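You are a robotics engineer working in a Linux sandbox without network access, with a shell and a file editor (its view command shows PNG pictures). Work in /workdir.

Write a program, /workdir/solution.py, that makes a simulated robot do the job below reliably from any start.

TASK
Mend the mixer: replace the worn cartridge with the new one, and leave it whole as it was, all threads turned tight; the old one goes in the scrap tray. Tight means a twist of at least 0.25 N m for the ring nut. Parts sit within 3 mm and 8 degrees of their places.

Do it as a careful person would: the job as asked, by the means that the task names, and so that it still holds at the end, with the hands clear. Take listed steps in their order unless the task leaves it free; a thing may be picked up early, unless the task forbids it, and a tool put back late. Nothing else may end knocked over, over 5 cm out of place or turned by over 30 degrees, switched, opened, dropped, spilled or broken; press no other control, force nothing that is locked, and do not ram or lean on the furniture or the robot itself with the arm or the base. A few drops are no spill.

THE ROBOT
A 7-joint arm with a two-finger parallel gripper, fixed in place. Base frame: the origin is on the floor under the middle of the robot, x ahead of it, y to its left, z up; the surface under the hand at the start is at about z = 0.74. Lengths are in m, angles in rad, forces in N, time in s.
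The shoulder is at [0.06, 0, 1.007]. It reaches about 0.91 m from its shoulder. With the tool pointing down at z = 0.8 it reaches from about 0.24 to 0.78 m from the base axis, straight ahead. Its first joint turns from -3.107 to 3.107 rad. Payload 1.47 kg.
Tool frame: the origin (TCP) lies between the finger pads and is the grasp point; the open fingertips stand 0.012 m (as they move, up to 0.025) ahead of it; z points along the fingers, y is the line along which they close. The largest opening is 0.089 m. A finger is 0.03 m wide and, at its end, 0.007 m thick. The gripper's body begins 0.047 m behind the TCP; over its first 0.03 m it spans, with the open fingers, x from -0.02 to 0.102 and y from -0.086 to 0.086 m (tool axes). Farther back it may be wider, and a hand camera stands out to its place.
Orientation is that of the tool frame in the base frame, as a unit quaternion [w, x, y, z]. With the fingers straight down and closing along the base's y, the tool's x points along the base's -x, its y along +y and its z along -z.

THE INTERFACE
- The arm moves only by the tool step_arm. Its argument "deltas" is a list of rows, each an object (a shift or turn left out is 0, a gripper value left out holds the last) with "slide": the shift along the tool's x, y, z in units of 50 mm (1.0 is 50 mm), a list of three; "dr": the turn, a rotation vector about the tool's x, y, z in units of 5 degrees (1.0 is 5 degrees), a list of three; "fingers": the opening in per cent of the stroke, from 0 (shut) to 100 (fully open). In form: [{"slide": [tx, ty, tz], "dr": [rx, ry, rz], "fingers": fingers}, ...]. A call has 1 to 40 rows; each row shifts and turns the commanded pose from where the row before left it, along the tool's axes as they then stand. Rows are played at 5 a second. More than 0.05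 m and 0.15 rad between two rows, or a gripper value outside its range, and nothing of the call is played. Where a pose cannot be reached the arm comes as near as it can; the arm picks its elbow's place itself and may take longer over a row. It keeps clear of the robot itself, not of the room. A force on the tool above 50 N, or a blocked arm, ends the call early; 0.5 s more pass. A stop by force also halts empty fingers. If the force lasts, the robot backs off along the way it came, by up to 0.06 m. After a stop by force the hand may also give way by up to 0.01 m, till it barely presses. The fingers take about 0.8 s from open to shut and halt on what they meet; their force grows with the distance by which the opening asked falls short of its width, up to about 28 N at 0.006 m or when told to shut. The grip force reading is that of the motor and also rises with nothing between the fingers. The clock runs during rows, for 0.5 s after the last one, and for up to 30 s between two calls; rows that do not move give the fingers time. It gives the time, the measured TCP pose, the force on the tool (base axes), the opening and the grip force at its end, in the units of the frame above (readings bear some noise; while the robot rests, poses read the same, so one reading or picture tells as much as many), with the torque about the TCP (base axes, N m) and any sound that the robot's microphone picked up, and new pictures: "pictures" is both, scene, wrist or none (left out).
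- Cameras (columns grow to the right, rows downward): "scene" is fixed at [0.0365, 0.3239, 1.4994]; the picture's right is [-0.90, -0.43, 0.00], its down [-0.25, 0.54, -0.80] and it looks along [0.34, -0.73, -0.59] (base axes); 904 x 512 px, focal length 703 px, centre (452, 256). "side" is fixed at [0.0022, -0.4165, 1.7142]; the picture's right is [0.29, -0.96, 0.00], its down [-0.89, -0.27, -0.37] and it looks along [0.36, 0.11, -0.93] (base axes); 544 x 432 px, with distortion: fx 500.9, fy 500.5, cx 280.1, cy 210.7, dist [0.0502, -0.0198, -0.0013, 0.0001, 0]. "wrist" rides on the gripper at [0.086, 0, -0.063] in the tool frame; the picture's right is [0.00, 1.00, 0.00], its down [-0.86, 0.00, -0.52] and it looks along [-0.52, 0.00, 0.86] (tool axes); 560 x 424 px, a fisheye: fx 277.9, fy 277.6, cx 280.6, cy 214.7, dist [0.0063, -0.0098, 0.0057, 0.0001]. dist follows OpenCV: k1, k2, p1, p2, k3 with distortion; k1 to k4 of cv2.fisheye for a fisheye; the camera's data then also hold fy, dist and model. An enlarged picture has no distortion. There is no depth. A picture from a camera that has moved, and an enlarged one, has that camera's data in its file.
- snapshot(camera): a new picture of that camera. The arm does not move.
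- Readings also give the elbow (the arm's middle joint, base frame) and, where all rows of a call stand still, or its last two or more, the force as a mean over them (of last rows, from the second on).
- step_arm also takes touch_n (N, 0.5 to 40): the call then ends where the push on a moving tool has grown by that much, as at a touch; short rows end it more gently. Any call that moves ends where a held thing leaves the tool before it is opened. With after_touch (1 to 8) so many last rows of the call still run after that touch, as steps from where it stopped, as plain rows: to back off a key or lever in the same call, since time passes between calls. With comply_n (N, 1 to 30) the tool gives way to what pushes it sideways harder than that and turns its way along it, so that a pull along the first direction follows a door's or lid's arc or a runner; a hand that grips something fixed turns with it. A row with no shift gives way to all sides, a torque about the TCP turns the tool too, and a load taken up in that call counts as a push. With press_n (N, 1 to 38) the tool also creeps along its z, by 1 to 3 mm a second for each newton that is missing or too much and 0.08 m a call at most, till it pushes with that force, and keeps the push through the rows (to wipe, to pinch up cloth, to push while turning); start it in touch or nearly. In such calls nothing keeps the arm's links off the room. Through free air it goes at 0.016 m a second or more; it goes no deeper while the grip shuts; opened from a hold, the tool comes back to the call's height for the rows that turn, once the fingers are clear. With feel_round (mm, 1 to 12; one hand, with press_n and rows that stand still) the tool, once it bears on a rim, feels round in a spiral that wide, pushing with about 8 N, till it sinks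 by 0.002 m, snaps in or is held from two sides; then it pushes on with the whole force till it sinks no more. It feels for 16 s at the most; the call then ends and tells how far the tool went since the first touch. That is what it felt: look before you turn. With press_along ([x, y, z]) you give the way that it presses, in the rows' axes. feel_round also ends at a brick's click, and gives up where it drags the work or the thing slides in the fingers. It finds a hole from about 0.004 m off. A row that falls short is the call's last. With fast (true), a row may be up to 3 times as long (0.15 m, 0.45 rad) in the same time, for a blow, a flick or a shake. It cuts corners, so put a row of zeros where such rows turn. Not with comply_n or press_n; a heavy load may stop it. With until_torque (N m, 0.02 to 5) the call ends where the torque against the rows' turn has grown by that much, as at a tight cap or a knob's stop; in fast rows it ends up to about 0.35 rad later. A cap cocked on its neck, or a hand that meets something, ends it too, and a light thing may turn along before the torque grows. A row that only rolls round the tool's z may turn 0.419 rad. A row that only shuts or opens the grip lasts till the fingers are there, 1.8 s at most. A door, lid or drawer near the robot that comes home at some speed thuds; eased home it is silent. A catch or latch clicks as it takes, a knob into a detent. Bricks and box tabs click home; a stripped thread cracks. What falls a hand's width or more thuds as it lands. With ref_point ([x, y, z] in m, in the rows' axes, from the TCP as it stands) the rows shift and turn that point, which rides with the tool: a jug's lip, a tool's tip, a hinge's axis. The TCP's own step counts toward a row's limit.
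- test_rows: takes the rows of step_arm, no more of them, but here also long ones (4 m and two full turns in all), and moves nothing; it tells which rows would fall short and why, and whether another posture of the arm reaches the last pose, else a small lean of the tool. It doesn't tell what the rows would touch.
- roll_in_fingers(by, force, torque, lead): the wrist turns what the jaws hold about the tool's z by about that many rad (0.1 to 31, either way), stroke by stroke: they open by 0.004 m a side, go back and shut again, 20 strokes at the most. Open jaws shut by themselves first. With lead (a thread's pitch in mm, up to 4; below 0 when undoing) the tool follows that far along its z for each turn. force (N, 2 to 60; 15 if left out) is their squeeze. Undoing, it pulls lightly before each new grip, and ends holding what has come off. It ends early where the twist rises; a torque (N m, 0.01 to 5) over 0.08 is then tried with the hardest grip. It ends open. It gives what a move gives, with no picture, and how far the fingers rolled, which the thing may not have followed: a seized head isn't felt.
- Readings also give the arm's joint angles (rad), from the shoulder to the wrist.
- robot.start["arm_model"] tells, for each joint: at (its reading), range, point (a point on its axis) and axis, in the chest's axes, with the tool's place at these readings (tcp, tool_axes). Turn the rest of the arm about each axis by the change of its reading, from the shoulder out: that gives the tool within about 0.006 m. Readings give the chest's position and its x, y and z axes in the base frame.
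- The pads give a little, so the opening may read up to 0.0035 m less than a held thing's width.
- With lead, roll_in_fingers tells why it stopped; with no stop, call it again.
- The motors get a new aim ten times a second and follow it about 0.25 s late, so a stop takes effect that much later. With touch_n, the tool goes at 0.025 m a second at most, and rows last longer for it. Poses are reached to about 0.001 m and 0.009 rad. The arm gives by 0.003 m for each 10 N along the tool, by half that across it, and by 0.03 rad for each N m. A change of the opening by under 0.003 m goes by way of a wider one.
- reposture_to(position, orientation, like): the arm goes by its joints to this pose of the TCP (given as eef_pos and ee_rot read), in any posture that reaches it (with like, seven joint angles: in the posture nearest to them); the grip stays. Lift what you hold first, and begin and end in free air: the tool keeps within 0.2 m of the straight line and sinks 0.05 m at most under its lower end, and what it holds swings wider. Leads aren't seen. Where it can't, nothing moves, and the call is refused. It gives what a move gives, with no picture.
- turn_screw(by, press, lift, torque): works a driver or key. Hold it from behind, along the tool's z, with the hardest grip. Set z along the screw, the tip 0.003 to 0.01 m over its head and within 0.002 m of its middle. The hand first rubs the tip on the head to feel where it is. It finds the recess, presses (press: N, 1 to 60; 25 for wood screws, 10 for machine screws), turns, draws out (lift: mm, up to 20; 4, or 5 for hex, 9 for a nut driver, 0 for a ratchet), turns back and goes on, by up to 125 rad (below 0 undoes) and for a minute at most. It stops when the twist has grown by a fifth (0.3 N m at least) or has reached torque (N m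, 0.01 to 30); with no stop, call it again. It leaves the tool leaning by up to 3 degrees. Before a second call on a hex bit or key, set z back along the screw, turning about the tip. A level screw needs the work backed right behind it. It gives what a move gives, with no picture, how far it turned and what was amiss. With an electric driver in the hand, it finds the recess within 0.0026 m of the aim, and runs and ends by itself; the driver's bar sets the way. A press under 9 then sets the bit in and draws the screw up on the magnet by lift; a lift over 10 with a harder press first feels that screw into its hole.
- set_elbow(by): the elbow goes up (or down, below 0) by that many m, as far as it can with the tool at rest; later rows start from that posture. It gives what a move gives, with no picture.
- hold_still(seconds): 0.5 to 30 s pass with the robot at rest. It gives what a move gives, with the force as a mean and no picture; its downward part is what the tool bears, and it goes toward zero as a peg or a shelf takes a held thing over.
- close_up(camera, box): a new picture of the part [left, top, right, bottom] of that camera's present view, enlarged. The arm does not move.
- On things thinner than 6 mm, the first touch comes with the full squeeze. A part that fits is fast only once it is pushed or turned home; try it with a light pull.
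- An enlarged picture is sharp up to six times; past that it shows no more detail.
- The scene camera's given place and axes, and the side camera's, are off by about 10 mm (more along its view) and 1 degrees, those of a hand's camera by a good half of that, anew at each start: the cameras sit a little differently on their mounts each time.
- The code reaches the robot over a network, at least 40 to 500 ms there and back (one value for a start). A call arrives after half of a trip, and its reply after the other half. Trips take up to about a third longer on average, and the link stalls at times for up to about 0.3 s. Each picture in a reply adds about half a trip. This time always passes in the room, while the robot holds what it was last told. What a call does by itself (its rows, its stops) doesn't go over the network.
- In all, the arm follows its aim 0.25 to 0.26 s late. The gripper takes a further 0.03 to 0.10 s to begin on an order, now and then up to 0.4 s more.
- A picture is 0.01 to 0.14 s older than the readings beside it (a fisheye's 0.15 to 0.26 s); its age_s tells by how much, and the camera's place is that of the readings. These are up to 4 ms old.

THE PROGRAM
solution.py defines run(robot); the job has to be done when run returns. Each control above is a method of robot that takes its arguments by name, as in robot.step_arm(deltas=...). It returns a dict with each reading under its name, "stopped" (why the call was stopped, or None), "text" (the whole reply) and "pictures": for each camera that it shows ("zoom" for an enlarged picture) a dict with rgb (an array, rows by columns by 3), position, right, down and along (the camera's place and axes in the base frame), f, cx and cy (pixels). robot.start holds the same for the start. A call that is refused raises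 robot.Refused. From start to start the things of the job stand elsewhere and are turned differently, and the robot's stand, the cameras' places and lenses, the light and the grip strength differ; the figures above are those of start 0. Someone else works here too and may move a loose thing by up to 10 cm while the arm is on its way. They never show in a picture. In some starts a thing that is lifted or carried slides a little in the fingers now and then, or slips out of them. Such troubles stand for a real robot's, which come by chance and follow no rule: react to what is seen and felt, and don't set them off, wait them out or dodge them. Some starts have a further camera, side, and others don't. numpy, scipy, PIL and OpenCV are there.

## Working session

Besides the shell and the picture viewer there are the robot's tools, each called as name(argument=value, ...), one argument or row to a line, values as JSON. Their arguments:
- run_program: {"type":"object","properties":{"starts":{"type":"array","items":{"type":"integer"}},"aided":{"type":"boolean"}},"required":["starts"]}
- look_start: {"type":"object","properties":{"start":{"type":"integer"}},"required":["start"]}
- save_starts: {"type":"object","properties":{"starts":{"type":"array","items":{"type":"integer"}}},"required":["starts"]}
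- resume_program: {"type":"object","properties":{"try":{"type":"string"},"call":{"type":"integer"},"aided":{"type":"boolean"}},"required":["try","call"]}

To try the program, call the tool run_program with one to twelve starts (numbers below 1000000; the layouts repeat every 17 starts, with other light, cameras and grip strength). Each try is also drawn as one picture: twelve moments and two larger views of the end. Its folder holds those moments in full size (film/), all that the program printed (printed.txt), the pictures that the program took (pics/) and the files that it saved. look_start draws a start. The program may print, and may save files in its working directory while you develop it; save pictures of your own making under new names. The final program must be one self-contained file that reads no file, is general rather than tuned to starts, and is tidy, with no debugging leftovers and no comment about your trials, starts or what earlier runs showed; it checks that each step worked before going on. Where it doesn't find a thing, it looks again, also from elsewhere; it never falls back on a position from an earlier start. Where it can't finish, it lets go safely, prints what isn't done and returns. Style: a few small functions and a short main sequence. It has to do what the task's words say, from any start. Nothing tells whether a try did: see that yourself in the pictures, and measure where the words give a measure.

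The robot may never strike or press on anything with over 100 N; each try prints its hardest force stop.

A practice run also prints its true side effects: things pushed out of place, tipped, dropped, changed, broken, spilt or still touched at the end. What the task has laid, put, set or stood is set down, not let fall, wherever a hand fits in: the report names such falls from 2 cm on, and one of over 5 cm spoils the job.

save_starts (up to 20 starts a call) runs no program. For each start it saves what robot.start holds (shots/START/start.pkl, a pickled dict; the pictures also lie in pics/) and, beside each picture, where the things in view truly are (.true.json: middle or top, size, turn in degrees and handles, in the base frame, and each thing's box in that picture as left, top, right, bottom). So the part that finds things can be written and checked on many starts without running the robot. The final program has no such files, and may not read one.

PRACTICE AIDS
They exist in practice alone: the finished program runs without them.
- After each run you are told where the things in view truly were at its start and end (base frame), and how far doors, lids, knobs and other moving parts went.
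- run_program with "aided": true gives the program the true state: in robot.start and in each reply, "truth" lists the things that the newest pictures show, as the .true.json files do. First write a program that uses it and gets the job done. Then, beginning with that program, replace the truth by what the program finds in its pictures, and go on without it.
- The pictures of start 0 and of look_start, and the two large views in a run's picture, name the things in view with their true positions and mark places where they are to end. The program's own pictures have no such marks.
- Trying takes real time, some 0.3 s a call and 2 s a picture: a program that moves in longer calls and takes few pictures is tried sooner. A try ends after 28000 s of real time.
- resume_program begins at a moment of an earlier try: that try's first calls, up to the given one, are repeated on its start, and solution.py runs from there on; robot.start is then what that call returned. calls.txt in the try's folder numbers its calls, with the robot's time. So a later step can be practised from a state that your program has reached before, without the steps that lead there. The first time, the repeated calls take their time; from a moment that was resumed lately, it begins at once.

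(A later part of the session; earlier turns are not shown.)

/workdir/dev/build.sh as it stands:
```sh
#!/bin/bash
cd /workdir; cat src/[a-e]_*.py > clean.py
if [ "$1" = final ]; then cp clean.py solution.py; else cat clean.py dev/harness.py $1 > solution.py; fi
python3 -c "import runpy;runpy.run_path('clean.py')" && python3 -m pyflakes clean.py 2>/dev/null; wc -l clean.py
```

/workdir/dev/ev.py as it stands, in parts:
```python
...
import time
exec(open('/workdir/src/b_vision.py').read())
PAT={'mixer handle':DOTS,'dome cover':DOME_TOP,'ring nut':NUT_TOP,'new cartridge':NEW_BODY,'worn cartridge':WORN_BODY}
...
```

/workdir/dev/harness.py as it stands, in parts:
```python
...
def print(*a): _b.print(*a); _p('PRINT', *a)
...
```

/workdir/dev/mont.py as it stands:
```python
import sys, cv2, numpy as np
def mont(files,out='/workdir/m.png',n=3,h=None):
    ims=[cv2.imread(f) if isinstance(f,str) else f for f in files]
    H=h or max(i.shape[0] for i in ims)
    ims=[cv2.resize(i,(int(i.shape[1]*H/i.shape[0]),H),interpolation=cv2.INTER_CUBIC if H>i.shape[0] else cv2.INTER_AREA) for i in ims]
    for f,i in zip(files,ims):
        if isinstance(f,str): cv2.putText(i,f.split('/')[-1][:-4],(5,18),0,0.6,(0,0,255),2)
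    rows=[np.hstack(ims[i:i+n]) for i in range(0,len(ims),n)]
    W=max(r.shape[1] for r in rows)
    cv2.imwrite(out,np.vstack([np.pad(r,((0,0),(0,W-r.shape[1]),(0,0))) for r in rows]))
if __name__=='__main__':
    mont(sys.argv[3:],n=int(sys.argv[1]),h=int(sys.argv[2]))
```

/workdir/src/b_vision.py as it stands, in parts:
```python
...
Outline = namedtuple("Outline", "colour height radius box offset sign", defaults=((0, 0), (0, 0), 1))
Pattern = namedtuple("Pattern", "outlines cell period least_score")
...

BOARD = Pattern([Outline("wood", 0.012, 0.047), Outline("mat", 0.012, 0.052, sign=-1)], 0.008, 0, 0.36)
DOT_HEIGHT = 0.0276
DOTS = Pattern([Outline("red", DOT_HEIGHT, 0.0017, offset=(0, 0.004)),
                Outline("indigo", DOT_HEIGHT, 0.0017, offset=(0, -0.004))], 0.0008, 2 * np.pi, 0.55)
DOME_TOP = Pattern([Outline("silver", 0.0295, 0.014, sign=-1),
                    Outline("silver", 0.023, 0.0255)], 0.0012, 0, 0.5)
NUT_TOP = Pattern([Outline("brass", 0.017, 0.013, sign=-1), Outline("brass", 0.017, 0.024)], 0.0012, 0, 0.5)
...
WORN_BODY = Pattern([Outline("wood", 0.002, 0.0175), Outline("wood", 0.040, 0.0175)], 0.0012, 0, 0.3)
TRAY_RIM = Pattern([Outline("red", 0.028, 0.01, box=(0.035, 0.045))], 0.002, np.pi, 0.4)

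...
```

```bash
cd /workdir && ls runs | tail -12; grep -E '^(FIND|CAL|FEEL|POSE|PRINT)' runs/017_start121/log.txt; grep -E '^(FIND|CAL|FEEL|POSE|PRINT)' runs/017_start135/log.txt
```

```text
013_start2
014_start0
014_start3
015_start103
015_start106
015_start109
015_start112
015_start115
015_start118
016_start109
017_start121
017_start135
FIND 0 board reach 0.750 0.63 [ 0.419 -0.25   0.74 ] 
FIND 0 board reach 0.750 0.61 [ 0.439 -0.244  0.74 ] 
FIND 0 board reach 0.750 0.53 [ 0.44  -0.263  0.74 ] 
FIND 4 board reach 0.100 0.44 [ 0.43  -0.257  0.74 ] 
FIND 6 mixer handle reach 0.060 0.95 [ 0.4294 -0.2676  0.86  ] err 6.2 yaw 0.0
FIND 9 mixer handle reach 0.035 0.95 [ 0.4354 -0.2596  0.86  ] err 5.4 yaw 0.0
FIND 14 mixer handle reach 0.035 0.96 [ 0.4294 -0.2648  0.86  ] err 5.6 yaw 0.0
FIND 19 mixer handle reach 0.035 0.96 [ 0.4351 -0.2711  0.86  ] err 6.1 yaw 0.0
FIND 24 mixer handle reach 0.035 0.98 [ 0.4414 -0.2662  0.86  ] err 6.5 yaw 0.0
FIND 29 mixer handle reach 0.035 0.98 [ 0.4406 -0.2663  0.86  ] err 5.7 yaw 0.0
FIND 32 mixer handle reach 0.035 0.96 [ 0.4324 -0.2704  0.86  ] err 6.0 yaw -0.8
FIND 35 mixer handle reach 0.035 0.96 [ 0.4319 -0.2608  0.86  ] err 5.2 yaw 0.0
CAL 7 [ 1.03   -5.6042 -4.7875  0.8715 10.1655  0.7873] [ 0.4354 -0.2654  0.74  ] -90.2
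FEEL handle None -0.2 False
CAL 7 [ 1.0404 -5.604  -4.6149  0.8734 10.1324  0.7858] [ 0.4354 -0.2654  0.7398] -90.2
FIND 40 scrap reach 0.230 0.86 [ 0.3244 -0.3626  0.7398] err 1.5 yaw -1.1
FIND 40 scrap reach 0.230 0.78 [ 0.3239 -0.3636  0.7398] err 1.1 yaw -0.8
FIND 40 scrap reach 0.230 0.79 [ 0.3262 -0.3609  0.7398] err 3.8 yaw -0.8
FIND 40 scrap reach 0.230 0.67 [ 0.3244 -0.3614  0.7398] err 2.2 yaw -0.4
FIND 40 new cartridge reach 0.230 0.59 [ 0.3033 -0.2508  0.7398] err 1.5 yaw -0.5
FIND 40 new cartridge reach 0.230 0.47 [ 0.3033 -0.2511  0.7398] err 1.7
FIND 40 new cartridge reach 0.230 0.47 [ 0.304  -0.2502  0.7398] err 2.0 yaw -5.1
FIND 40 new cartridge reach 0.230 0.54 [ 0.3036 -0.2507  0.7398] err 1.7 yaw 0.7
FIND 0 board reach 0.750 0.67 [ 0.419 -0.442  0.74 ] 
FIND 0 board reach 0.750 0.54 [ 0.427 -0.455  0.74 ] 
FIND 0 board reach 0.750 0.40 [ 0.428 -0.459  0.74 ] 
FIND 3 board reach 0.100 0.42 [ 0.442 -0.457  0.74 ] 
FIND 5 mixer handle reach 0.060 0.92 [ 0.4412 -0.4717  0.86  ] err 9.1 yaw 0.0
FIND 8 mixer handle reach 0.035 0.96 [ 0.4285 -0.4654  0.86  ] err 6.5 yaw 0.8
FIND 13 mixer handle reach 0.035 0.93 [ 0.4344 -0.4713  0.86  ] err 6.3 yaw 0.8
FIND 18 mixer handle reach 0.035 0.97 [ 0.4405 -0.4653  0.86  ] err 5.5 yaw 0.8
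FIND 23 mixer handle reach 0.035 0.93 [ 0.435  -0.4593  0.86  ] err 5.7 yaw 0.8
FIND 28 mixer handle reach 0.035 0.95 [ 0.4357 -0.4615  0.86  ] err 3.6 yaw 0.8
FIND 31 mixer handle reach 0.035 0.95 [ 0.4373 -0.468   0.86  ] err 3.8 yaw 0.0
FIND 34 mixer handle reach 0.035 0.93 [ 0.4305 -0.4664  0.86  ] err 4.7 yaw 0.8
CAL 7 [ -4.4521   0.2032   0.2574  -1.8246 -14.6518   0.6303] [ 0.4346 -0.4653  0.7441] -89.4
FEEL handle None -4.3 False
CAL 7 [ -4.1739   0.2053   4.3296  -1.7529 -15.5051   0.6275] [ 0.4346 -0.4653  0.7398] -89.4
FIND 40 scrap reach 0.245 0.44 [ 0.2886 -0.437   0.7398] err 2.6 yaw 0.1
FIND 40 scrap reach 0.245 0.69 [ 0.2818 -0.4345  0.7398] err 5.2 yaw 0.9
FIND 40 scrap reach 0.245 0.58 [ 0.2791 -0.4368  0.7398] err 8.1 yaw 0.1
FIND 40 scrap reach 0.245 0.57 [ 0.2826 -0.4385  0.7398] err 5.7 yaw 0.5
FIND 40 new cartridge reach 0.245 0.50 [ 0.321  -0.604   0.7398] err 2.3 yaw -1.6
FIND 40 new cartridge reach 0.245 0.53 [ 0.3203 -0.6039  0.7398] err 1.9 yaw -2.5
FIND 40 new cartridge reach 0.245 0.46 [ 0.3161 -0.6069  0.7398] err 6.3
FIND 40 new cartridge reach 0.245 0.49 [ 0.3186 -0.6079  0.7398] err 6.1 yaw 0.2
```

```bash
cd /workdir && python3 - <<'E'
import re
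s=open('src/b_vision.py').read()
s=s.replace('''BOARD = Pattern([Outline("wood", 0.012, 0.047), Outline("mat", 0.012, 0.052, sign=-1)], 0.008, 0, 0.36)''','''BOARD = Pattern((Outline("wood", 0.012, 0.047), Outline("mat", 0.012, 0.052, sign=-1)), 0.008, 0, 0.36)''')
s=s.replace('Pattern([Outline','Pattern((Outline').replace(')], 0.0008',')), 0.0008').replace(')], 0.0012',')), 0.0012').replace('box=(0.035, 0.045))], 0.002','box=(0.035, 0.045)),), 0.002')
open('src/b_vision.py','w').write(s)
E
grep -n "Pattern((" -A1 src/b_vision.py; dev/build.sh; python3 -c "
import runpy;m=runpy.run_path('clean.py');print(hash(m['NEW']),hash(m['HANDLE']),hash(m['DOME']),hash(m['NUT']),hash(m['WORN']))"
```

```text
23:BOARD = Pattern((Outline("wood", 0.012, 0.047), Outline("mat", 0.012, 0.052, sign=-1)), 0.008, 0, 0.36)
24-DOT_HEIGHT = 0.0276
25:DOTS = Pattern((Outline("red", DOT_HEIGHT, 0.0017, offset=(0, 0.004)),
26-                Outline("indigo", DOT_HEIGHT, 0.0017, offset=(0, -0.004))), 0.0008, 2 * np.pi, 0.55)
27:DOME_TOP = Pattern((Outline("silver", 0.0295, 0.014, sign=-1),
28-                    Outline("silver", 0.023, 0.0255)), 0.0012, 0, 0.5)
29:NUT_TOP = Pattern((Outline("brass", 0.017, 0.013, sign=-1), Outline("brass", 0.017, 0.024)), 0.0012, 0, 0.5)
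30:NEW_BODY = Pattern((Outline("blue", 0.002, 0.0175), Outline("silver", 0.040, 0.012),
31-                    Outline("silver", 0.057, 0.012)), 0.0012, 0, 0.27)
32:WORN_BODY = Pattern((Outline("wood", 0.002, 0.0175), Outline("wood", 0.040, 0.0175)), 0.0012, 0, 0.3)
33:TRAY_RIM = Pattern((Outline("red", 0.028, 0.01, box=(0.035, 0.045)),), 0.002, np.pi, 0.4)
34-
912 clean.py
7844353637736000802 -5194628735735519613 2695212022165315032 -2709105981168419344 1960876947731631928
```

run_program(
  starts=[121,135],
  aided=true,
)

```text
start 121: the program ran to its end; ended at 613 s after 361 calls; force stops 0; side effects: none; picture: runs/018_start121/film.png
truly, at the start (base frame, m): new cartridge middle [0.302, -0.25, 0.777], turned 65.0 degrees; dome cover middle [0.435, -0.265, 0.843], turned -90.0 degrees; mixer handle middle [0.435, -0.301, 0.878], turned -90.0 degrees; scrap top [0.323, -0.363, 0.744], turned 12.0 degrees; carrier handle middle [0.265, -0.027, 0.828], turned -90.0 degrees; yellow hood middle [0.435, -0.005, 0.763], turned -90.0 degrees; pink hood middle [0.355, -0.005, 0.763], turned -90.0 degrees; green hood middle [0.52, -0.005, 0.763], turned -90.0 degrees
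truly, at the end (base frame, m): new cartridge middle [0.435, -0.265, 0.84], turned -90.0 degrees; dome cover middle [0.435, -0.265, 0.843], turned -90.0 degrees; mixer handle middle [0.435, -0.301, 0.878], turned -90.0 degrees; worn cartridge middle [0.325, -0.363, 0.781], turned -45.0 degrees; scrap top [0.323, -0.363, 0.744], turned 12.0 degrees; scrap tray middle [0.323, -0.363, 0.754], turned 12.0 degrees; tap leaflet middle [0.697, -0.307, 0.873], turned -90.0 degrees; carrier handle middle [0.265, -0.027, 0.828], turned -90.0 degrees; yellow hood middle [0.435, -0.005, 0.763], turned -90.0 degrees; pink hood middle [0.355, -0.005, 0.763], turned -90.0 degrees; green hood middle [0.52, -0.005, 0.763], turned -90.0 degrees; vent insert middle [0.265, 0.043, 0.749], turned -90.0 degrees
The mixer is mended.

start 135: the program ran to its end; ended at 1334 s after 793 calls; force stops 0; side effects: none; picture: runs/018_start135/film.png
truly, at the start (base frame, m): new cartridge middle [0.32, -0.602, 0.777], turned -159.0 degrees; dome cover middle [0.435, -0.465, 0.843], turned -90.0 degrees; mixer handle middle [0.435, -0.501, 0.878], turned -90.0 degrees; scrap top [0.287, -0.435, 0.744], turned 58.0 degrees; carrier handle middle [0.265, -0.227, 0.828], turned -90.0 degrees; scrap tray middle [0.287, -0.435, 0.754], turned 58.0 degrees; pink hood middle [0.355, -0.205, 0.763], turned -90.0 degrees
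truly, at the end (base frame, m): new cartridge middle [0.435, -0.465, 0.84], turned 90.0 degrees; ring nut middle [0.255, -0.601, 0.748], turned 5.0 degrees; dome cover middle [0.298, -0.317, 0.754], turned -91.0 degrees; mixer handle middle [0.42, -0.337, 0.758], turned -90.0 degrees; worn cartridge middle [0.283, -0.435, 0.781], turned -91.0 degrees; scrap top [0.287, -0.435, 0.744], turned 58.0 degrees; scrap tray middle [0.287, -0.435, 0.754], turned 58.0 degrees; tap leaflet middle [0.713, -0.464, 0.873], turned -100.0 degrees; carrier handle middle [0.265, -0.227, 0.828], turned -90.0 degrees; yellow hood middle [0.435, -0.205, 0.763], turned -90.0 degrees; pink hood middle [0.355, -0.205, 0.763], turned -90.0 degrees; green hood middle [0.52, -0.205, 0.763], turned -90.0 degrees; vent insert middle [0.265, -0.157, 0.749], turned -90.0 degrees
Setback: the hand did not get to [ 0.435 -0.465  0.911]
Setback: the ring nut was not found
Setback: the ring nut was not found
Setback: the ring nut was not found
Setback: the ring nut was not found
Setback: the ring nut was not found
Not done: screw the ring nut tight; put on the dome; put on the handle
```

```bash
cd /workdir && grep -E '^(FIND|CAL|FEEL|POSE|PRINT)' runs/018_start121/log.txt | tail -n +24; echo; grep -E '^(FIND|CAL|FEEL|POSE|PRINT)' runs/018_start135/log.txt | tail -n +24 | head -60
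```

```text
FEEL handle 6 -0.1 False
POSE handle 640 [-0.09 -0.09] yaw -180 room 0.013
FEEL dome 6 0.2 False
POSE dome 640 [ 0.21  -0.119] yaw -180 room 0.018
FEEL ring nut 6 0.4 False
POSE ring nut 640 [-0.15   0.014] yaw 0 room 0.012
FEEL worn cartridge 6 0.2 False
POSE worn cartridge 25 [ 0.097 -0.11 ] yaw 45 room 0.033
FIND 168 scrap reach 0.110 0.83 [ 0.3238 -0.3639  0.7398] err 1.2 yaw -0.4
FIND 176 worn cartridge reach 0.012 0.48 [ 0.3246 -0.3628  0.7438] err 0.5
POSE new cartridge 1 [-0.014 -0.132] yaw 155 room 0.011
FIND 182 new cartridge reach 0.110 0.59 [ 0.3026 -0.251   0.7398] err 1.1 yaw 0.4
FIND 185 new cartridge reach 0.015 0.55 [ 0.3023 -0.2508  0.7398] err 0.9 yaw 0.1
FEEL new cartridge 10 0.4 False
POSE ring nut 1 [-0.15   0.014] yaw 0 room 0.012
FIND 209 ring nut reach 0.110 0.95 [ 0.4508 -0.1167  0.7398] err 1.1
FIND 212 ring nut reach 0.015 0.95 [ 0.4508 -0.1166  0.7398] err 1.0
FEEL ring nut 10 0.3 False
POSE dome 1 [ 0.21  -0.119] yaw -180 room -0.015
FIND 301 dome cover reach 0.110 0.88 [ 0.3159 -0.4799  0.7398] err 1.3
FIND 304 dome cover reach 0.015 0.73 [ 0.3156 -0.4797  0.7398] err 1.0
FEEL dome 10 -0.1 True
POSE handle 1 [-0.09 -0.09] yaw -180 room 0.018
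FIND 336 mixer handle reach 0.110 0.93 [ 0.3459 -0.1773  0.7398] err 1.0 yaw 0.8
FIND 339 mixer handle reach 0.015 0.96 [ 0.3455 -0.1772  0.7398] err 0.5 yaw 0.0
FEEL handle 10 0.0 True
PRINT The mixer is mended.

FEEL handle 6 -0.2 False
POSE handle 689 [-0.165 -0.013] yaw -1 room 0.013
FEEL dome 6 -0.0 False
POSE dome 689 [-0.151 -0.133] yaw -1 room 0.022
FEEL ring nut 6 -0.0 False
POSE ring nut 689 [-0.119  0.121] yaw -91 room 0.007
FEEL worn cartridge 6 -0.0 False
POSE worn cartridge 25 [-0.033 -0.152] yaw -1 room 0.032
FIND 163 scrap reach 0.110 0.80 [ 0.2856 -0.4365  0.74  ] err 2.0 yaw 2.0
FIND 171 worn cartridge reach 0.012 0.54 [ 0.2825 -0.4341  0.744 ] err 1.0
POSE new cartridge 1 [ 0.137 -0.115] yaw -72 room 0.024
FIND 177 new cartridge reach 0.110 0.56 [ 0.3206 -0.6022  0.74  ] err 0.6 yaw 0.6
FIND 180 new cartridge reach 0.015 0.53 [ 0.3197 -0.6028  0.74  ] err 0.8 yaw 0.4
FEEL new cartridge 10 0.2 False
POSE ring nut 1 [-0.119  0.121] yaw -91 room 0.007
FIND 209 ring nut reach 0.110 0.93 [ 0.5552 -0.3463  0.74  ] err 1.3
FIND 212 ring nut reach 0.015 0.83 [ 0.5551 -0.346   0.74  ] err 1.0
PRINT Setback: the hand did not get to [ 0.435 -0.465  0.911]
FEEL ring nut 6 0.2 False
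FEEL ring nut 6 0.2 False
POSE ring nut 689 [ 0.133 -0.181] yaw 89 room 0.026
POSE ring nut 1 [ 0.133 -0.181] yaw 89 room 0.028
FIND 367 ring nut reach 0.110 none 
FIND 372 ring nut reach 0.245 none 
FIND 377 ring nut reach 0.245 0.65 [ 0.2551 -0.6034  0.74  ] err 2.4
POSE ring nut 1 [ 0.136 -0.181] yaw 89 room 0.028
FIND 381 ring nut reach 0.110 none 
FIND 386 ring nut reach 0.245 none 
FIND 390 ring nut reach 0.245 0.70 [ 0.2552 -0.6032  0.74  ] err 2.2
POSE ring nut 1 [ 0.136 -0.181] yaw 89 room 0.027
FIND 394 ring nut reach 0.110 none 
FIND 399 ring nut reach 0.245 none 
FIND 403 ring nut reach 0.245 0.66 [ 0.2552 -0.6034  0.74  ] err 2.4
POSE ring nut 1 [ 0.136 -0.181] yaw 89 room 0.027
FIND 407 ring nut reach 0.110 none 
FIND 412 ring nut reach 0.245 none 
FIND 416 ring nut reach 0.245 0.67 [ 0.2549 -0.6034  0.74  ] err 2.4
POSE ring nut 1 [ 0.136 -0.181] yaw 89 room 0.028
FIND 420 ring nut reach 0.110 none 
FIND 425 ring nut reach 0.245 none 
FIND 429 ring nut reach 0.245 0.73 [ 0.2554 -0.6031  0.74  ] err 2.1
POSE ring nut 1 [ 0.136 -0.181] yaw 89 room 0.027
FIND 433 ring nut reach 0.110 none 
PRINT Setback: the ring nut was not found
FEEL ring nut 6 None False
FIND 449 ring nut reach 0.245 none 
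FIND 453 ring nut reach 0.245 0.70 [ 0.2551 -0.6032  0.74  ] err 2.2
POSE ring nut 1 [ 0.136 -0.181] yaw 89 room 0.028
FIND 457 ring nut reach 0.110 none 
FIND 462 ring nut reach 0.245 none 
FIND 466 ring nut reach 0.245 0.67 [ 0.2549 -0.6031  0.74  ] err 2.1
POSE ring nut 1 [ 0.136 -0.181] yaw 89 room 0.028
FIND 470 ring nut reach 0.110 none 
FIND 475 ring nut reach 0.245 none 
FIND 479 ring nut reach 0.245 0.66 [ 0.2552 -0.6032  0.74  ] err 2.2
POSE ring nut 1 [ 0.136 -0.181] yaw 89 room 0.027
FIND 483 ring nut reach 0.110 none 
FIND 488 ring nut reach 0.245 none 
FIND 492 ring nut reach 0.245 0.66 [ 0.2549 -0.6031  0.74  ] err 2.1
POSE ring nut 1 [ 0.136 -0.181] yaw 89 room 0.028
```

View /workdir/runs/018_start135/film.png

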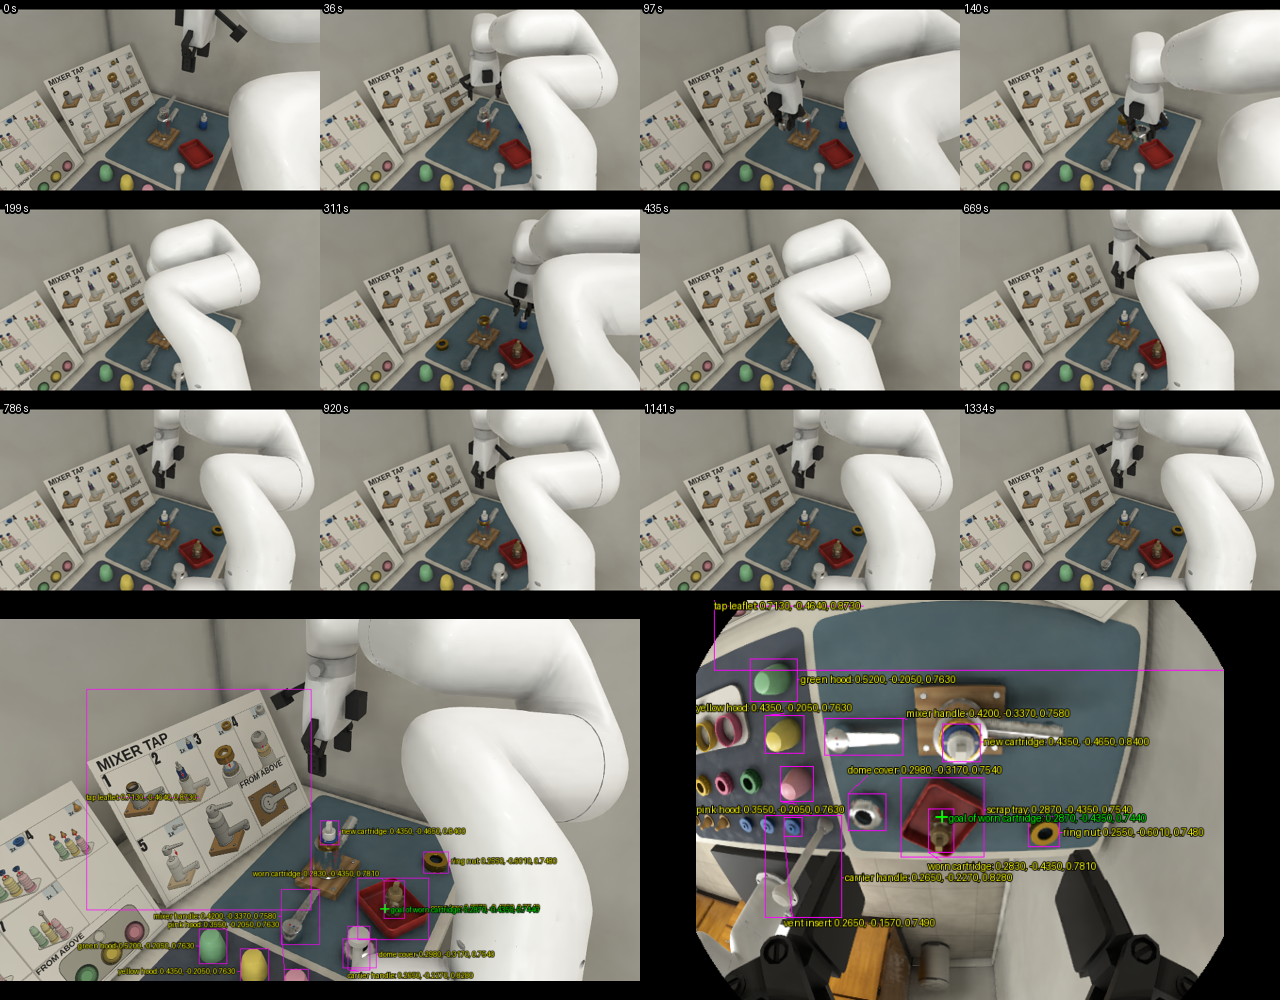

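```bash
cd /workdir && grep -n -B42 -A3 'did not get' runs/018_start135/log.txt | cut -c1-210 | grep -v PIC; ls runs/018_start135/pics | head -60 | tr '\n' ' '
```

```text
298-  #258 step screw_on t469 [0.4351, -0.4653, 0.8532] y75.0 F [3.0, -1.9, 0.0] T -0.01 o 0.0475 j 0.143 -2.142  
299-  #259 step screw_on press_n until_torque t471 [0.4348, -0.4648, 0.8526] y-9.3 F [1.0, 1.9, 1.4] T -0.2 o 0.0475 j -0.122 -0.78  stopped in row 9: the torque grew by the amount asked; the commanded p
300-  #260 step screw_on>tighten t473 [0.4348, -0.4648, 0.8526] y-8.1 F [-0.1, 0.2, 0.0] T 0.0 o 0.066 j -0.119 -0.798  
301-  #261 step screw_on>tighten t474 [0.4349, -0.4648, 0.8527] y-10.6 F [-0.6, 0.2, 0.8] T -0.01 o 0.066 j -0.126 -0.759  
302-  #262 step screw_on>tighten t474 [0.4346, -0.4649, 0.8551] y-10.8 F [-0.4, -0.8, -0.2] T -0.01 o 0.066 j -0.126 -0.754  
303-  #263 step screw_on>tighten t476 [0.4347, -0.4648, 0.8551] y-10.8 F [-0.3, -1.1, -0.5] T -0.08 o 0.0477 j -0.126 -0.756  
304-  #264 step screw_on>tighten t477 [0.4347, -0.4648, 0.8551] y-12.5 F [-2.0, 1.5, 0.2] T 0.3 o 0.0477 j -0.133 -0.726  
305-  #265 step screw_on>tighten t478 [0.4353, -0.465, 0.8549] y-15.4 F [-1.0, 2.2, 0.9] T 0.53 o 0.0481 j -0.141 -0.679  
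306-  #266 step screw_on>tighten t478 [0.4353, -0.465, 0.8549] y-18.6 F [0.5, 3.5, 0.3] T 0.45 o 0.0481 j -0.15 -0.628  
307-  #267 step screw_on>tighten t479 [0.4353, -0.465, 0.8549] y-21.4 F [0.1, 3.7, 0.0] T 0.4 o 0.0483 j -0.161 -0.581  
308-  #268 step screw_on>tighten t480 [0.4348, -0.4648, 0.8548] y-24.2 F [0.6, 2.2, -0.1] T 0.3 o 0.0483 j -0.169 -0.534  
309-  #269 step screw_on>tighten t481 [0.4348, -0.4646, 0.8546] y-27.7 F [0.3, 0.8, 0.1] T 0.25 o 0.0483 j -0.18 -0.482  
310-  #270 step screw_on>tighten t482 [0.4344, -0.4644, 0.8546] y-30.2 F [0.6, 2.2, 0.2] T 0.16 o 0.0478 j -0.187 -0.44  
311-  #271 step screw_on>tighten t482 [0.4348, -0.4646, 0.8547] y-33.1 F [0.4, 2.9, 0.5] T 0.15 o 0.0476 j -0.195 -0.394  
312-  #272 step screw_on>tighten t483 [0.4341, -0.4641, 0.8547] y-35.6 F [-1.0, 4.3, 0.1] T 0.54 o 0.0476 j -0.204 -0.353  
313-  #273 step screw_on>tighten t484 [0.4346, -0.4643, 0.8547] y-38.4 F [-0.3, 2.8, 0.1] T 0.54 o 0.0476 j -0.213 -0.307  
314-  #274 step screw_on>tighten t485 [0.4349, -0.4646, 0.8548] y-41.1 F [-0.1, 3.1, 0.0] T 0.58 o 0.048 j -0.22 -0.264  
315-  #275 step screw_on>tighten t486 [0.4348, -0.4645, 0.8547] y-44.0 F [2.5, 2.3, 0.1] T 0.48 o 0.048 j -0.232 -0.213  
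316-  #276 step screw_on>tighten t486 [0.4352, -0.4649, 0.8547] y-47.0 F [2.0, 2.6, -0.2] T 0.36 o 0.0486 j -0.239 -0.168  
317-  #277 step screw_on>tighten t487 [0.435, -0.4647, 0.8547] y-50.1 F [1.3, 2.9, -0.5] T 0.3 o 0.0486 j -0.25 -0.119  
318-  #278 step screw_on>tighten t488 [0.4353, -0.4652, 0.8546] y-52.9 F [1.0, 2.8, 0.7] T 0.25 o 0.0479 j -0.258 -0.073  
319-  #279 step screw_on>tighten t489 [0.4352, -0.4649, 0.8546] y-56.2 F [2.2, 2.5, -1.3] T 0.06 o 0.0479 j -0.271 -0.016  
320-  #280 step screw_on>tighten t490 [0.4351, -0.4649, 0.8547] y-58.8 F [2.2, 2.5, -0.6] T 0.24 o 0.0477 j -0.278 0.024  
321-  #281 step screw_on>tighten t490 [0.435, -0.4641, 0.8548] y-60.8 F [0.7, 3.8, 0.0] T 0.51 o 0.0477 j -0.284 0.058  
322-  #282 step screw_on>tighten t491 [0.4352, -0.4652, 0.8545] y-64.0 F [1.6, -0.4, -0.1] T 0.58 o 0.0481 j -0.293 0.108  
323-  #283 step screw_on>tighten t492 [0.4351, -0.465, 0.8545] y-66.9 F [2.6, 1.6, 0.5] T 0.42 o 0.0481 j -0.302 0.155  
324-  #284 step screw_on>tighten t493 [0.435, -0.4649, 0.8545] y-69.9 F [2.0, 1.3, 0.1] T 0.39 o 0.0483 j -0.312 0.202  
325-  #285 step screw_on>tighten t494 [0.435, -0.4647, 0.8545] y-73.0 F [2.3, 1.5, 0.1] T 0.34 o 0.0483 j -0.323 0.257  
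326-  #286 step screw_on>tighten t494 [0.435, -0.4647, 0.8545] y-75.9 F [2.4, 1.6, 0.1] T 0.28 o 0.0481 j -0.332 0.302  
327-  #287 step screw_on>tighten t495 [0.435, -0.4648, 0.8545] y-79.1 F [3.1, 1.2, 0.8] T 0.11 o 0.0481 j -0.342 0.354  
328-  #288 step screw_on>tighten t496 [0.435, -0.4651, 0.8546] y-81.9 F [3.1, 0.9, -0.9] T 0.28 o 0.0477 j -0.349 0.396  
329-  #289 step screw_on>tighten t497 [0.4352, -0.4644, 0.8548] y-83.9 F [1.5, 1.7, 0.6] T 0.56 o 0.0477 j -0.358 0.435  
330-  #290 step screw_on>tighten t498 [0.4352, -0.4652, 0.855] y-86.9 F [3.3, 1.4, 0.2] T 0.48 o 0.0483 j -0.367 0.48  
331-  #291 step screw_on>tighten t498 [0.4351, -0.4653, 0.8549] y-89.8 F [2.5, 0.9, 0.4] T 0.47 o 0.0483 j -0.375 0.524  
332-  #292 step screw_on t500 [0.4343, -0.466, 0.8551] y-90.8 F [-0.7, -0.1, 0.5] T 0.06 o 0.0656 j -0.379 0.539  
333-  #293 step screw_on t501 [0.435, -0.4657, 0.8986] y-90.8 F [0.8, 0.6, -0.4] T -0.02 o 0.0656 j -0.394 0.557  
334-  #294 step feel_top>feel_top t503 [0.4352, -0.4657, 0.8988] y-90.8 F [-0.3, -0.6, -0.2] T 0.0 o 0.0297 j -0.396 0.564  
335-  #295 step feel_top>feel_top t504 [0.4337, -0.4652, 0.9104] y-90.8 F [-1.2, -0.6, 0.1] T -0.03 o 0.0297 j -0.398 0.559  
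336-  #296 step feel_top>feel_top t505 [0.4345, -0.465, 0.9117] y-90.9 F [0.1, -0.1, 0.4] T 0.02 o 0.0297 j -0.398 0.562  
337-  #297 step feel_top>feel_top touch_n t510 [0.4347, -0.4654, 0.871] y-90.8 F [0.3, -0.7, 4.6] T 0.03 o 0.0297 j -0.386 0.548  
338-  #298 step feel_top>feel_top press_n t512 [0.435, -0.4654, 0.871] y-91.0 F [-0.8, 2.9, 10.1] T -0.06 o 0.0302 j -0.386 0.548  
339-  #299 step feel_top>feel_top t513 [0.4348, -0.4649, 0.9033] y-90.8 F [-0.6, 0.3, 1.2] T -0.01 o 0.0298 j -0.396 0.559  
340:PRINT Setback: the hand did not get to [ 0.435 -0.465  0.911]
341-  #300 step recover t514 [0.4347, -0.4651, 0.9033] y-90.8 F [0.4, 0.0, -0.3] T 0.02 o 0.0476 j -0.396 0.559  
342-  #301 step recover t516 [0.4329, -0.4655, 0.9584] y-90.8 F [0.0, -0.1, 0.0] T 0.03 o 0.0476 j -0.41 0.572  
343-  #302 step travel t517 [0.4347, -0.4648, 0.9592] y-89.5 F [-0.9, 0.9, 0.7] T -0.01 o 0.0476 j -0.407 0.557  
000_scene.json 000_scene.png 000_side.json 000_side.png 000_wrist.json 000_wrist.png 004_wrist.json 004_wrist.png 006_zoom.json 006_zoom.png 010_zoom.json 010_zoom.png 012_wrist.json 012_wrist.png 016_zoom.json 016_zoom.png 018_wrist.json 018_wrist.png 022_zoom.json 022_zoom.png 024_wrist.json 024_wrist.png 028_zoom.json 028_zoom.png 030_wrist.json 030_wrist.png 033_zoom.json 033_zoom.png 037_zoom.json 037_zoom.png 041_zoom.json 041_zoom.png 072_wrist.json 072_wrist.png 101_wrist.json 101_wrist.png 165_wrist.json 165_wrist.png 196_zoom.json 196_zoom.png 204_zoom.json 204_zoom.png 211_zoom.json 211_zoom.png 214_zoom.json 214_zoom.png 246_zoom.json 246_zoom.png 249_zoom.json 249_zoom.png 403_wrist.json 403_wrist.png 414_zoom.json 414_zoom.png 419_wrist.json 419_wrist.png 424_wrist.json 424_wrist.png 428_zoom.json 428_zoom.png 
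```

```bash
cd /workdir && python3 dev/mont.py 3 420 runs/018_start135/pics/403_wrist.png runs/018_start135/pics/414_zoom.png runs/018_start135/pics/424_wrist.png runs/018_start135/pics/428_zoom.png runs/018_start135/pics/246_zoom.png runs/018_start135/pics/249_zoom.png
```

```text
(no output)
```

View /workdir/m.png

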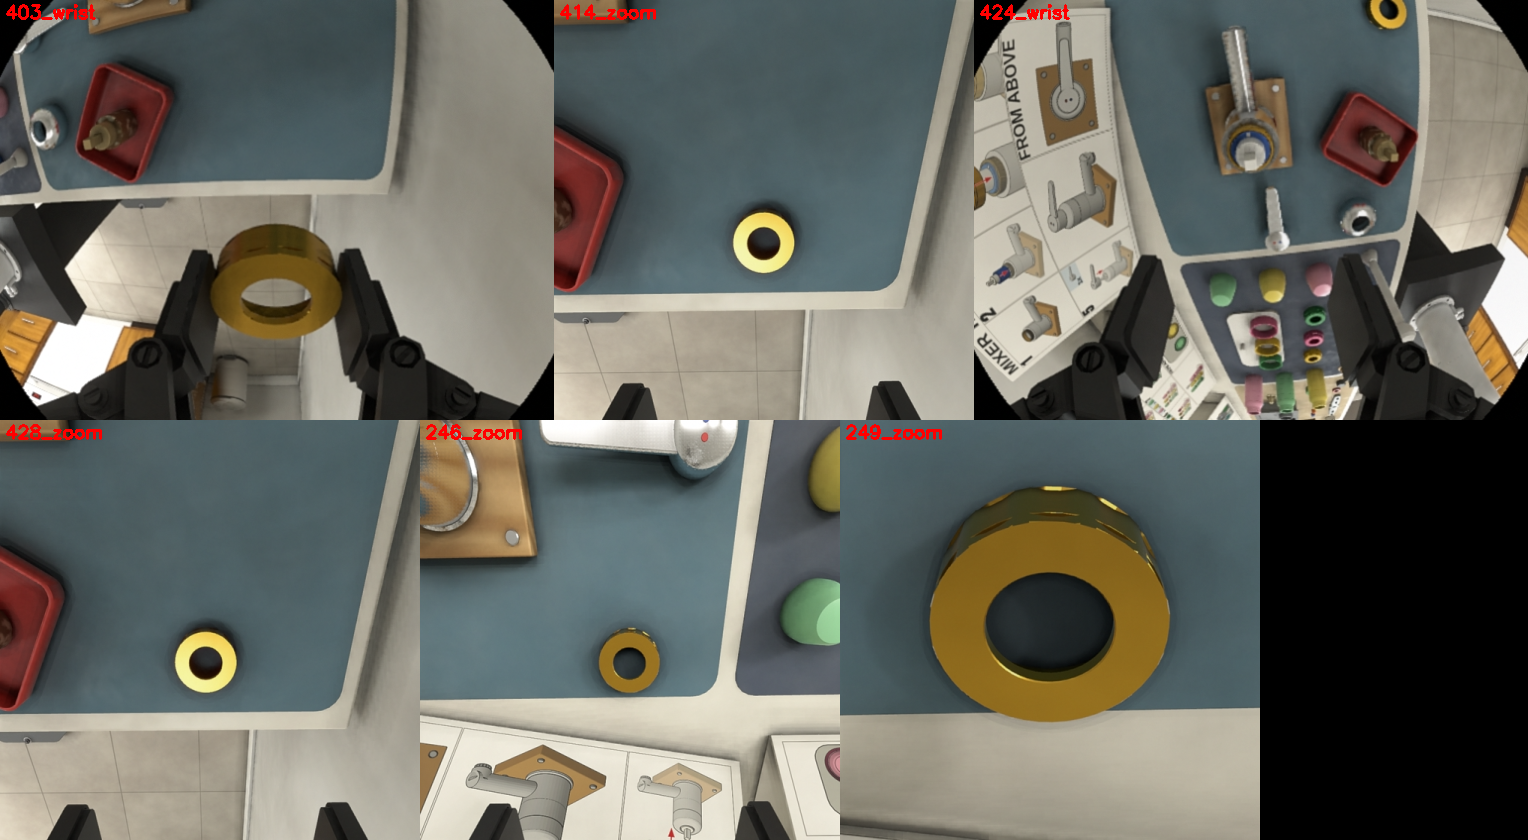

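```bash
cd /workdir && cat dev/pics.py; cat dev/t3.py | head -60; python3 - <<'E'
import numpy as np, cv2
from PIL import Image
for f,pts in (('414_zoom',[(188,242),(210,220),(230,242),(210,266),(100,100)]),('246_zoom',[(188,242),(210,220),(100,100)])):
    im=np.array(Image.open(f'runs/018_start135/pics/{f}.png').convert('RGB')); s=im.shape[0]/420
    print(f,im.shape,[im[int(y*s),int(x*s)].tolist() for x,y in pts])
E
```

```text
import json,glob,numpy as np,sys
sys.path.insert(0,'/workdir/dev')
from geo import load
def pics(run):
    L=[json.loads(l[4:]) for l in open((glob.glob(f'{run}/**/log.txt',recursive=True)+[f'{run}/printed.txt'])[0]) if l.startswith('PIC ')]
    F=sorted(f for f in glob.glob(f'{run}/pics/*.png') if not f.split('/')[-1].startswith('000_'))
    assert len(F)==len(L),(len(F),len(L))
    for l,f in zip(L,F): l['file']=f
    return L
from ev import *
PAT['tray']=TRAY_RIM
R={}
for r in runs():
    L,M,Y,view=setup(r); U,V=heading(Y),heading(Y+np.pi/2)
    onmat=lambda p:((p-M)@U>-0.18)&((p-M)@U<0.235)&((p-M)@V>-0.21)&((p-M)@V<0.13)&(apart(p,M)>0.055)
    W=[l for l in L if 'wrist' in l['file'] and l['tag'].split()[0] in('survey','search')]
    for l in W[1:2]+W[3:9:1]:
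        v=view(l)
        for n,P in PAT.items():
            if n=='tray': p=np.array(l['truth']['scrap']['top']); p[2]=0.74; y=np.radians(l['truth']['scrap']['yaw'])
            elif n in l['truth']: p,y=where(l,n)
            else: p=M+UP
            P=P._replace(least_score=0); there=p[2]<0.75
            c=M+0.025*U-0.04*V
            yaws=np.arange(12)*P.period/12 if P.period else [0]
            g=v.match(P,c,0.21,P.cell,1.5*P.cell,yaws,lambda q:onmat(q)&((apart(q,p)>(0.06 if n=='tray' else 0.02))|(not there)))
            R.setdefault(n+' false',[]).append((round(float(g.score),2),l['file'][18:-10],np.round([(g.place-M)@U,(g.place-M)@V],2)))
            uv=project(v.camera,p+0.03*UP)
            if there and 30<uv[0]<530 and 30<uv[1]<250:
                f=v.find(P,p,0.01); d=np.linalg.norm(p-v.camera['position'])
                R.setdefault(n+' true',[]).append((round(float(f.score),2) if f else 0,l['file'][18:-10],round(d,2),round(apart(f.place,p)*1000,1) if f else 0,round(np.degrees(wrap(2*(f.yaw-y))/2)) if n=='tray' else ''))
for k,v in sorted(R.items()):
    v.sort(key=lambda t:t[0],reverse='false' in k); print(k,len(v),'median',v[len(v)//2][0],*[' '.join(map(str,t))+';' for t in v[:4]])
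print([(t[3],t[4]) for t in R['tray true']][:20])
414_zoom (560, 560, 3) [[244, 242, 158], [245, 218, 102], [245, 228, 120], [246, 245, 164], [73, 89, 92]]
246_zoom (560, 560, 3) [[149, 112, 31], [151, 114, 33], [174, 136, 87]]
```

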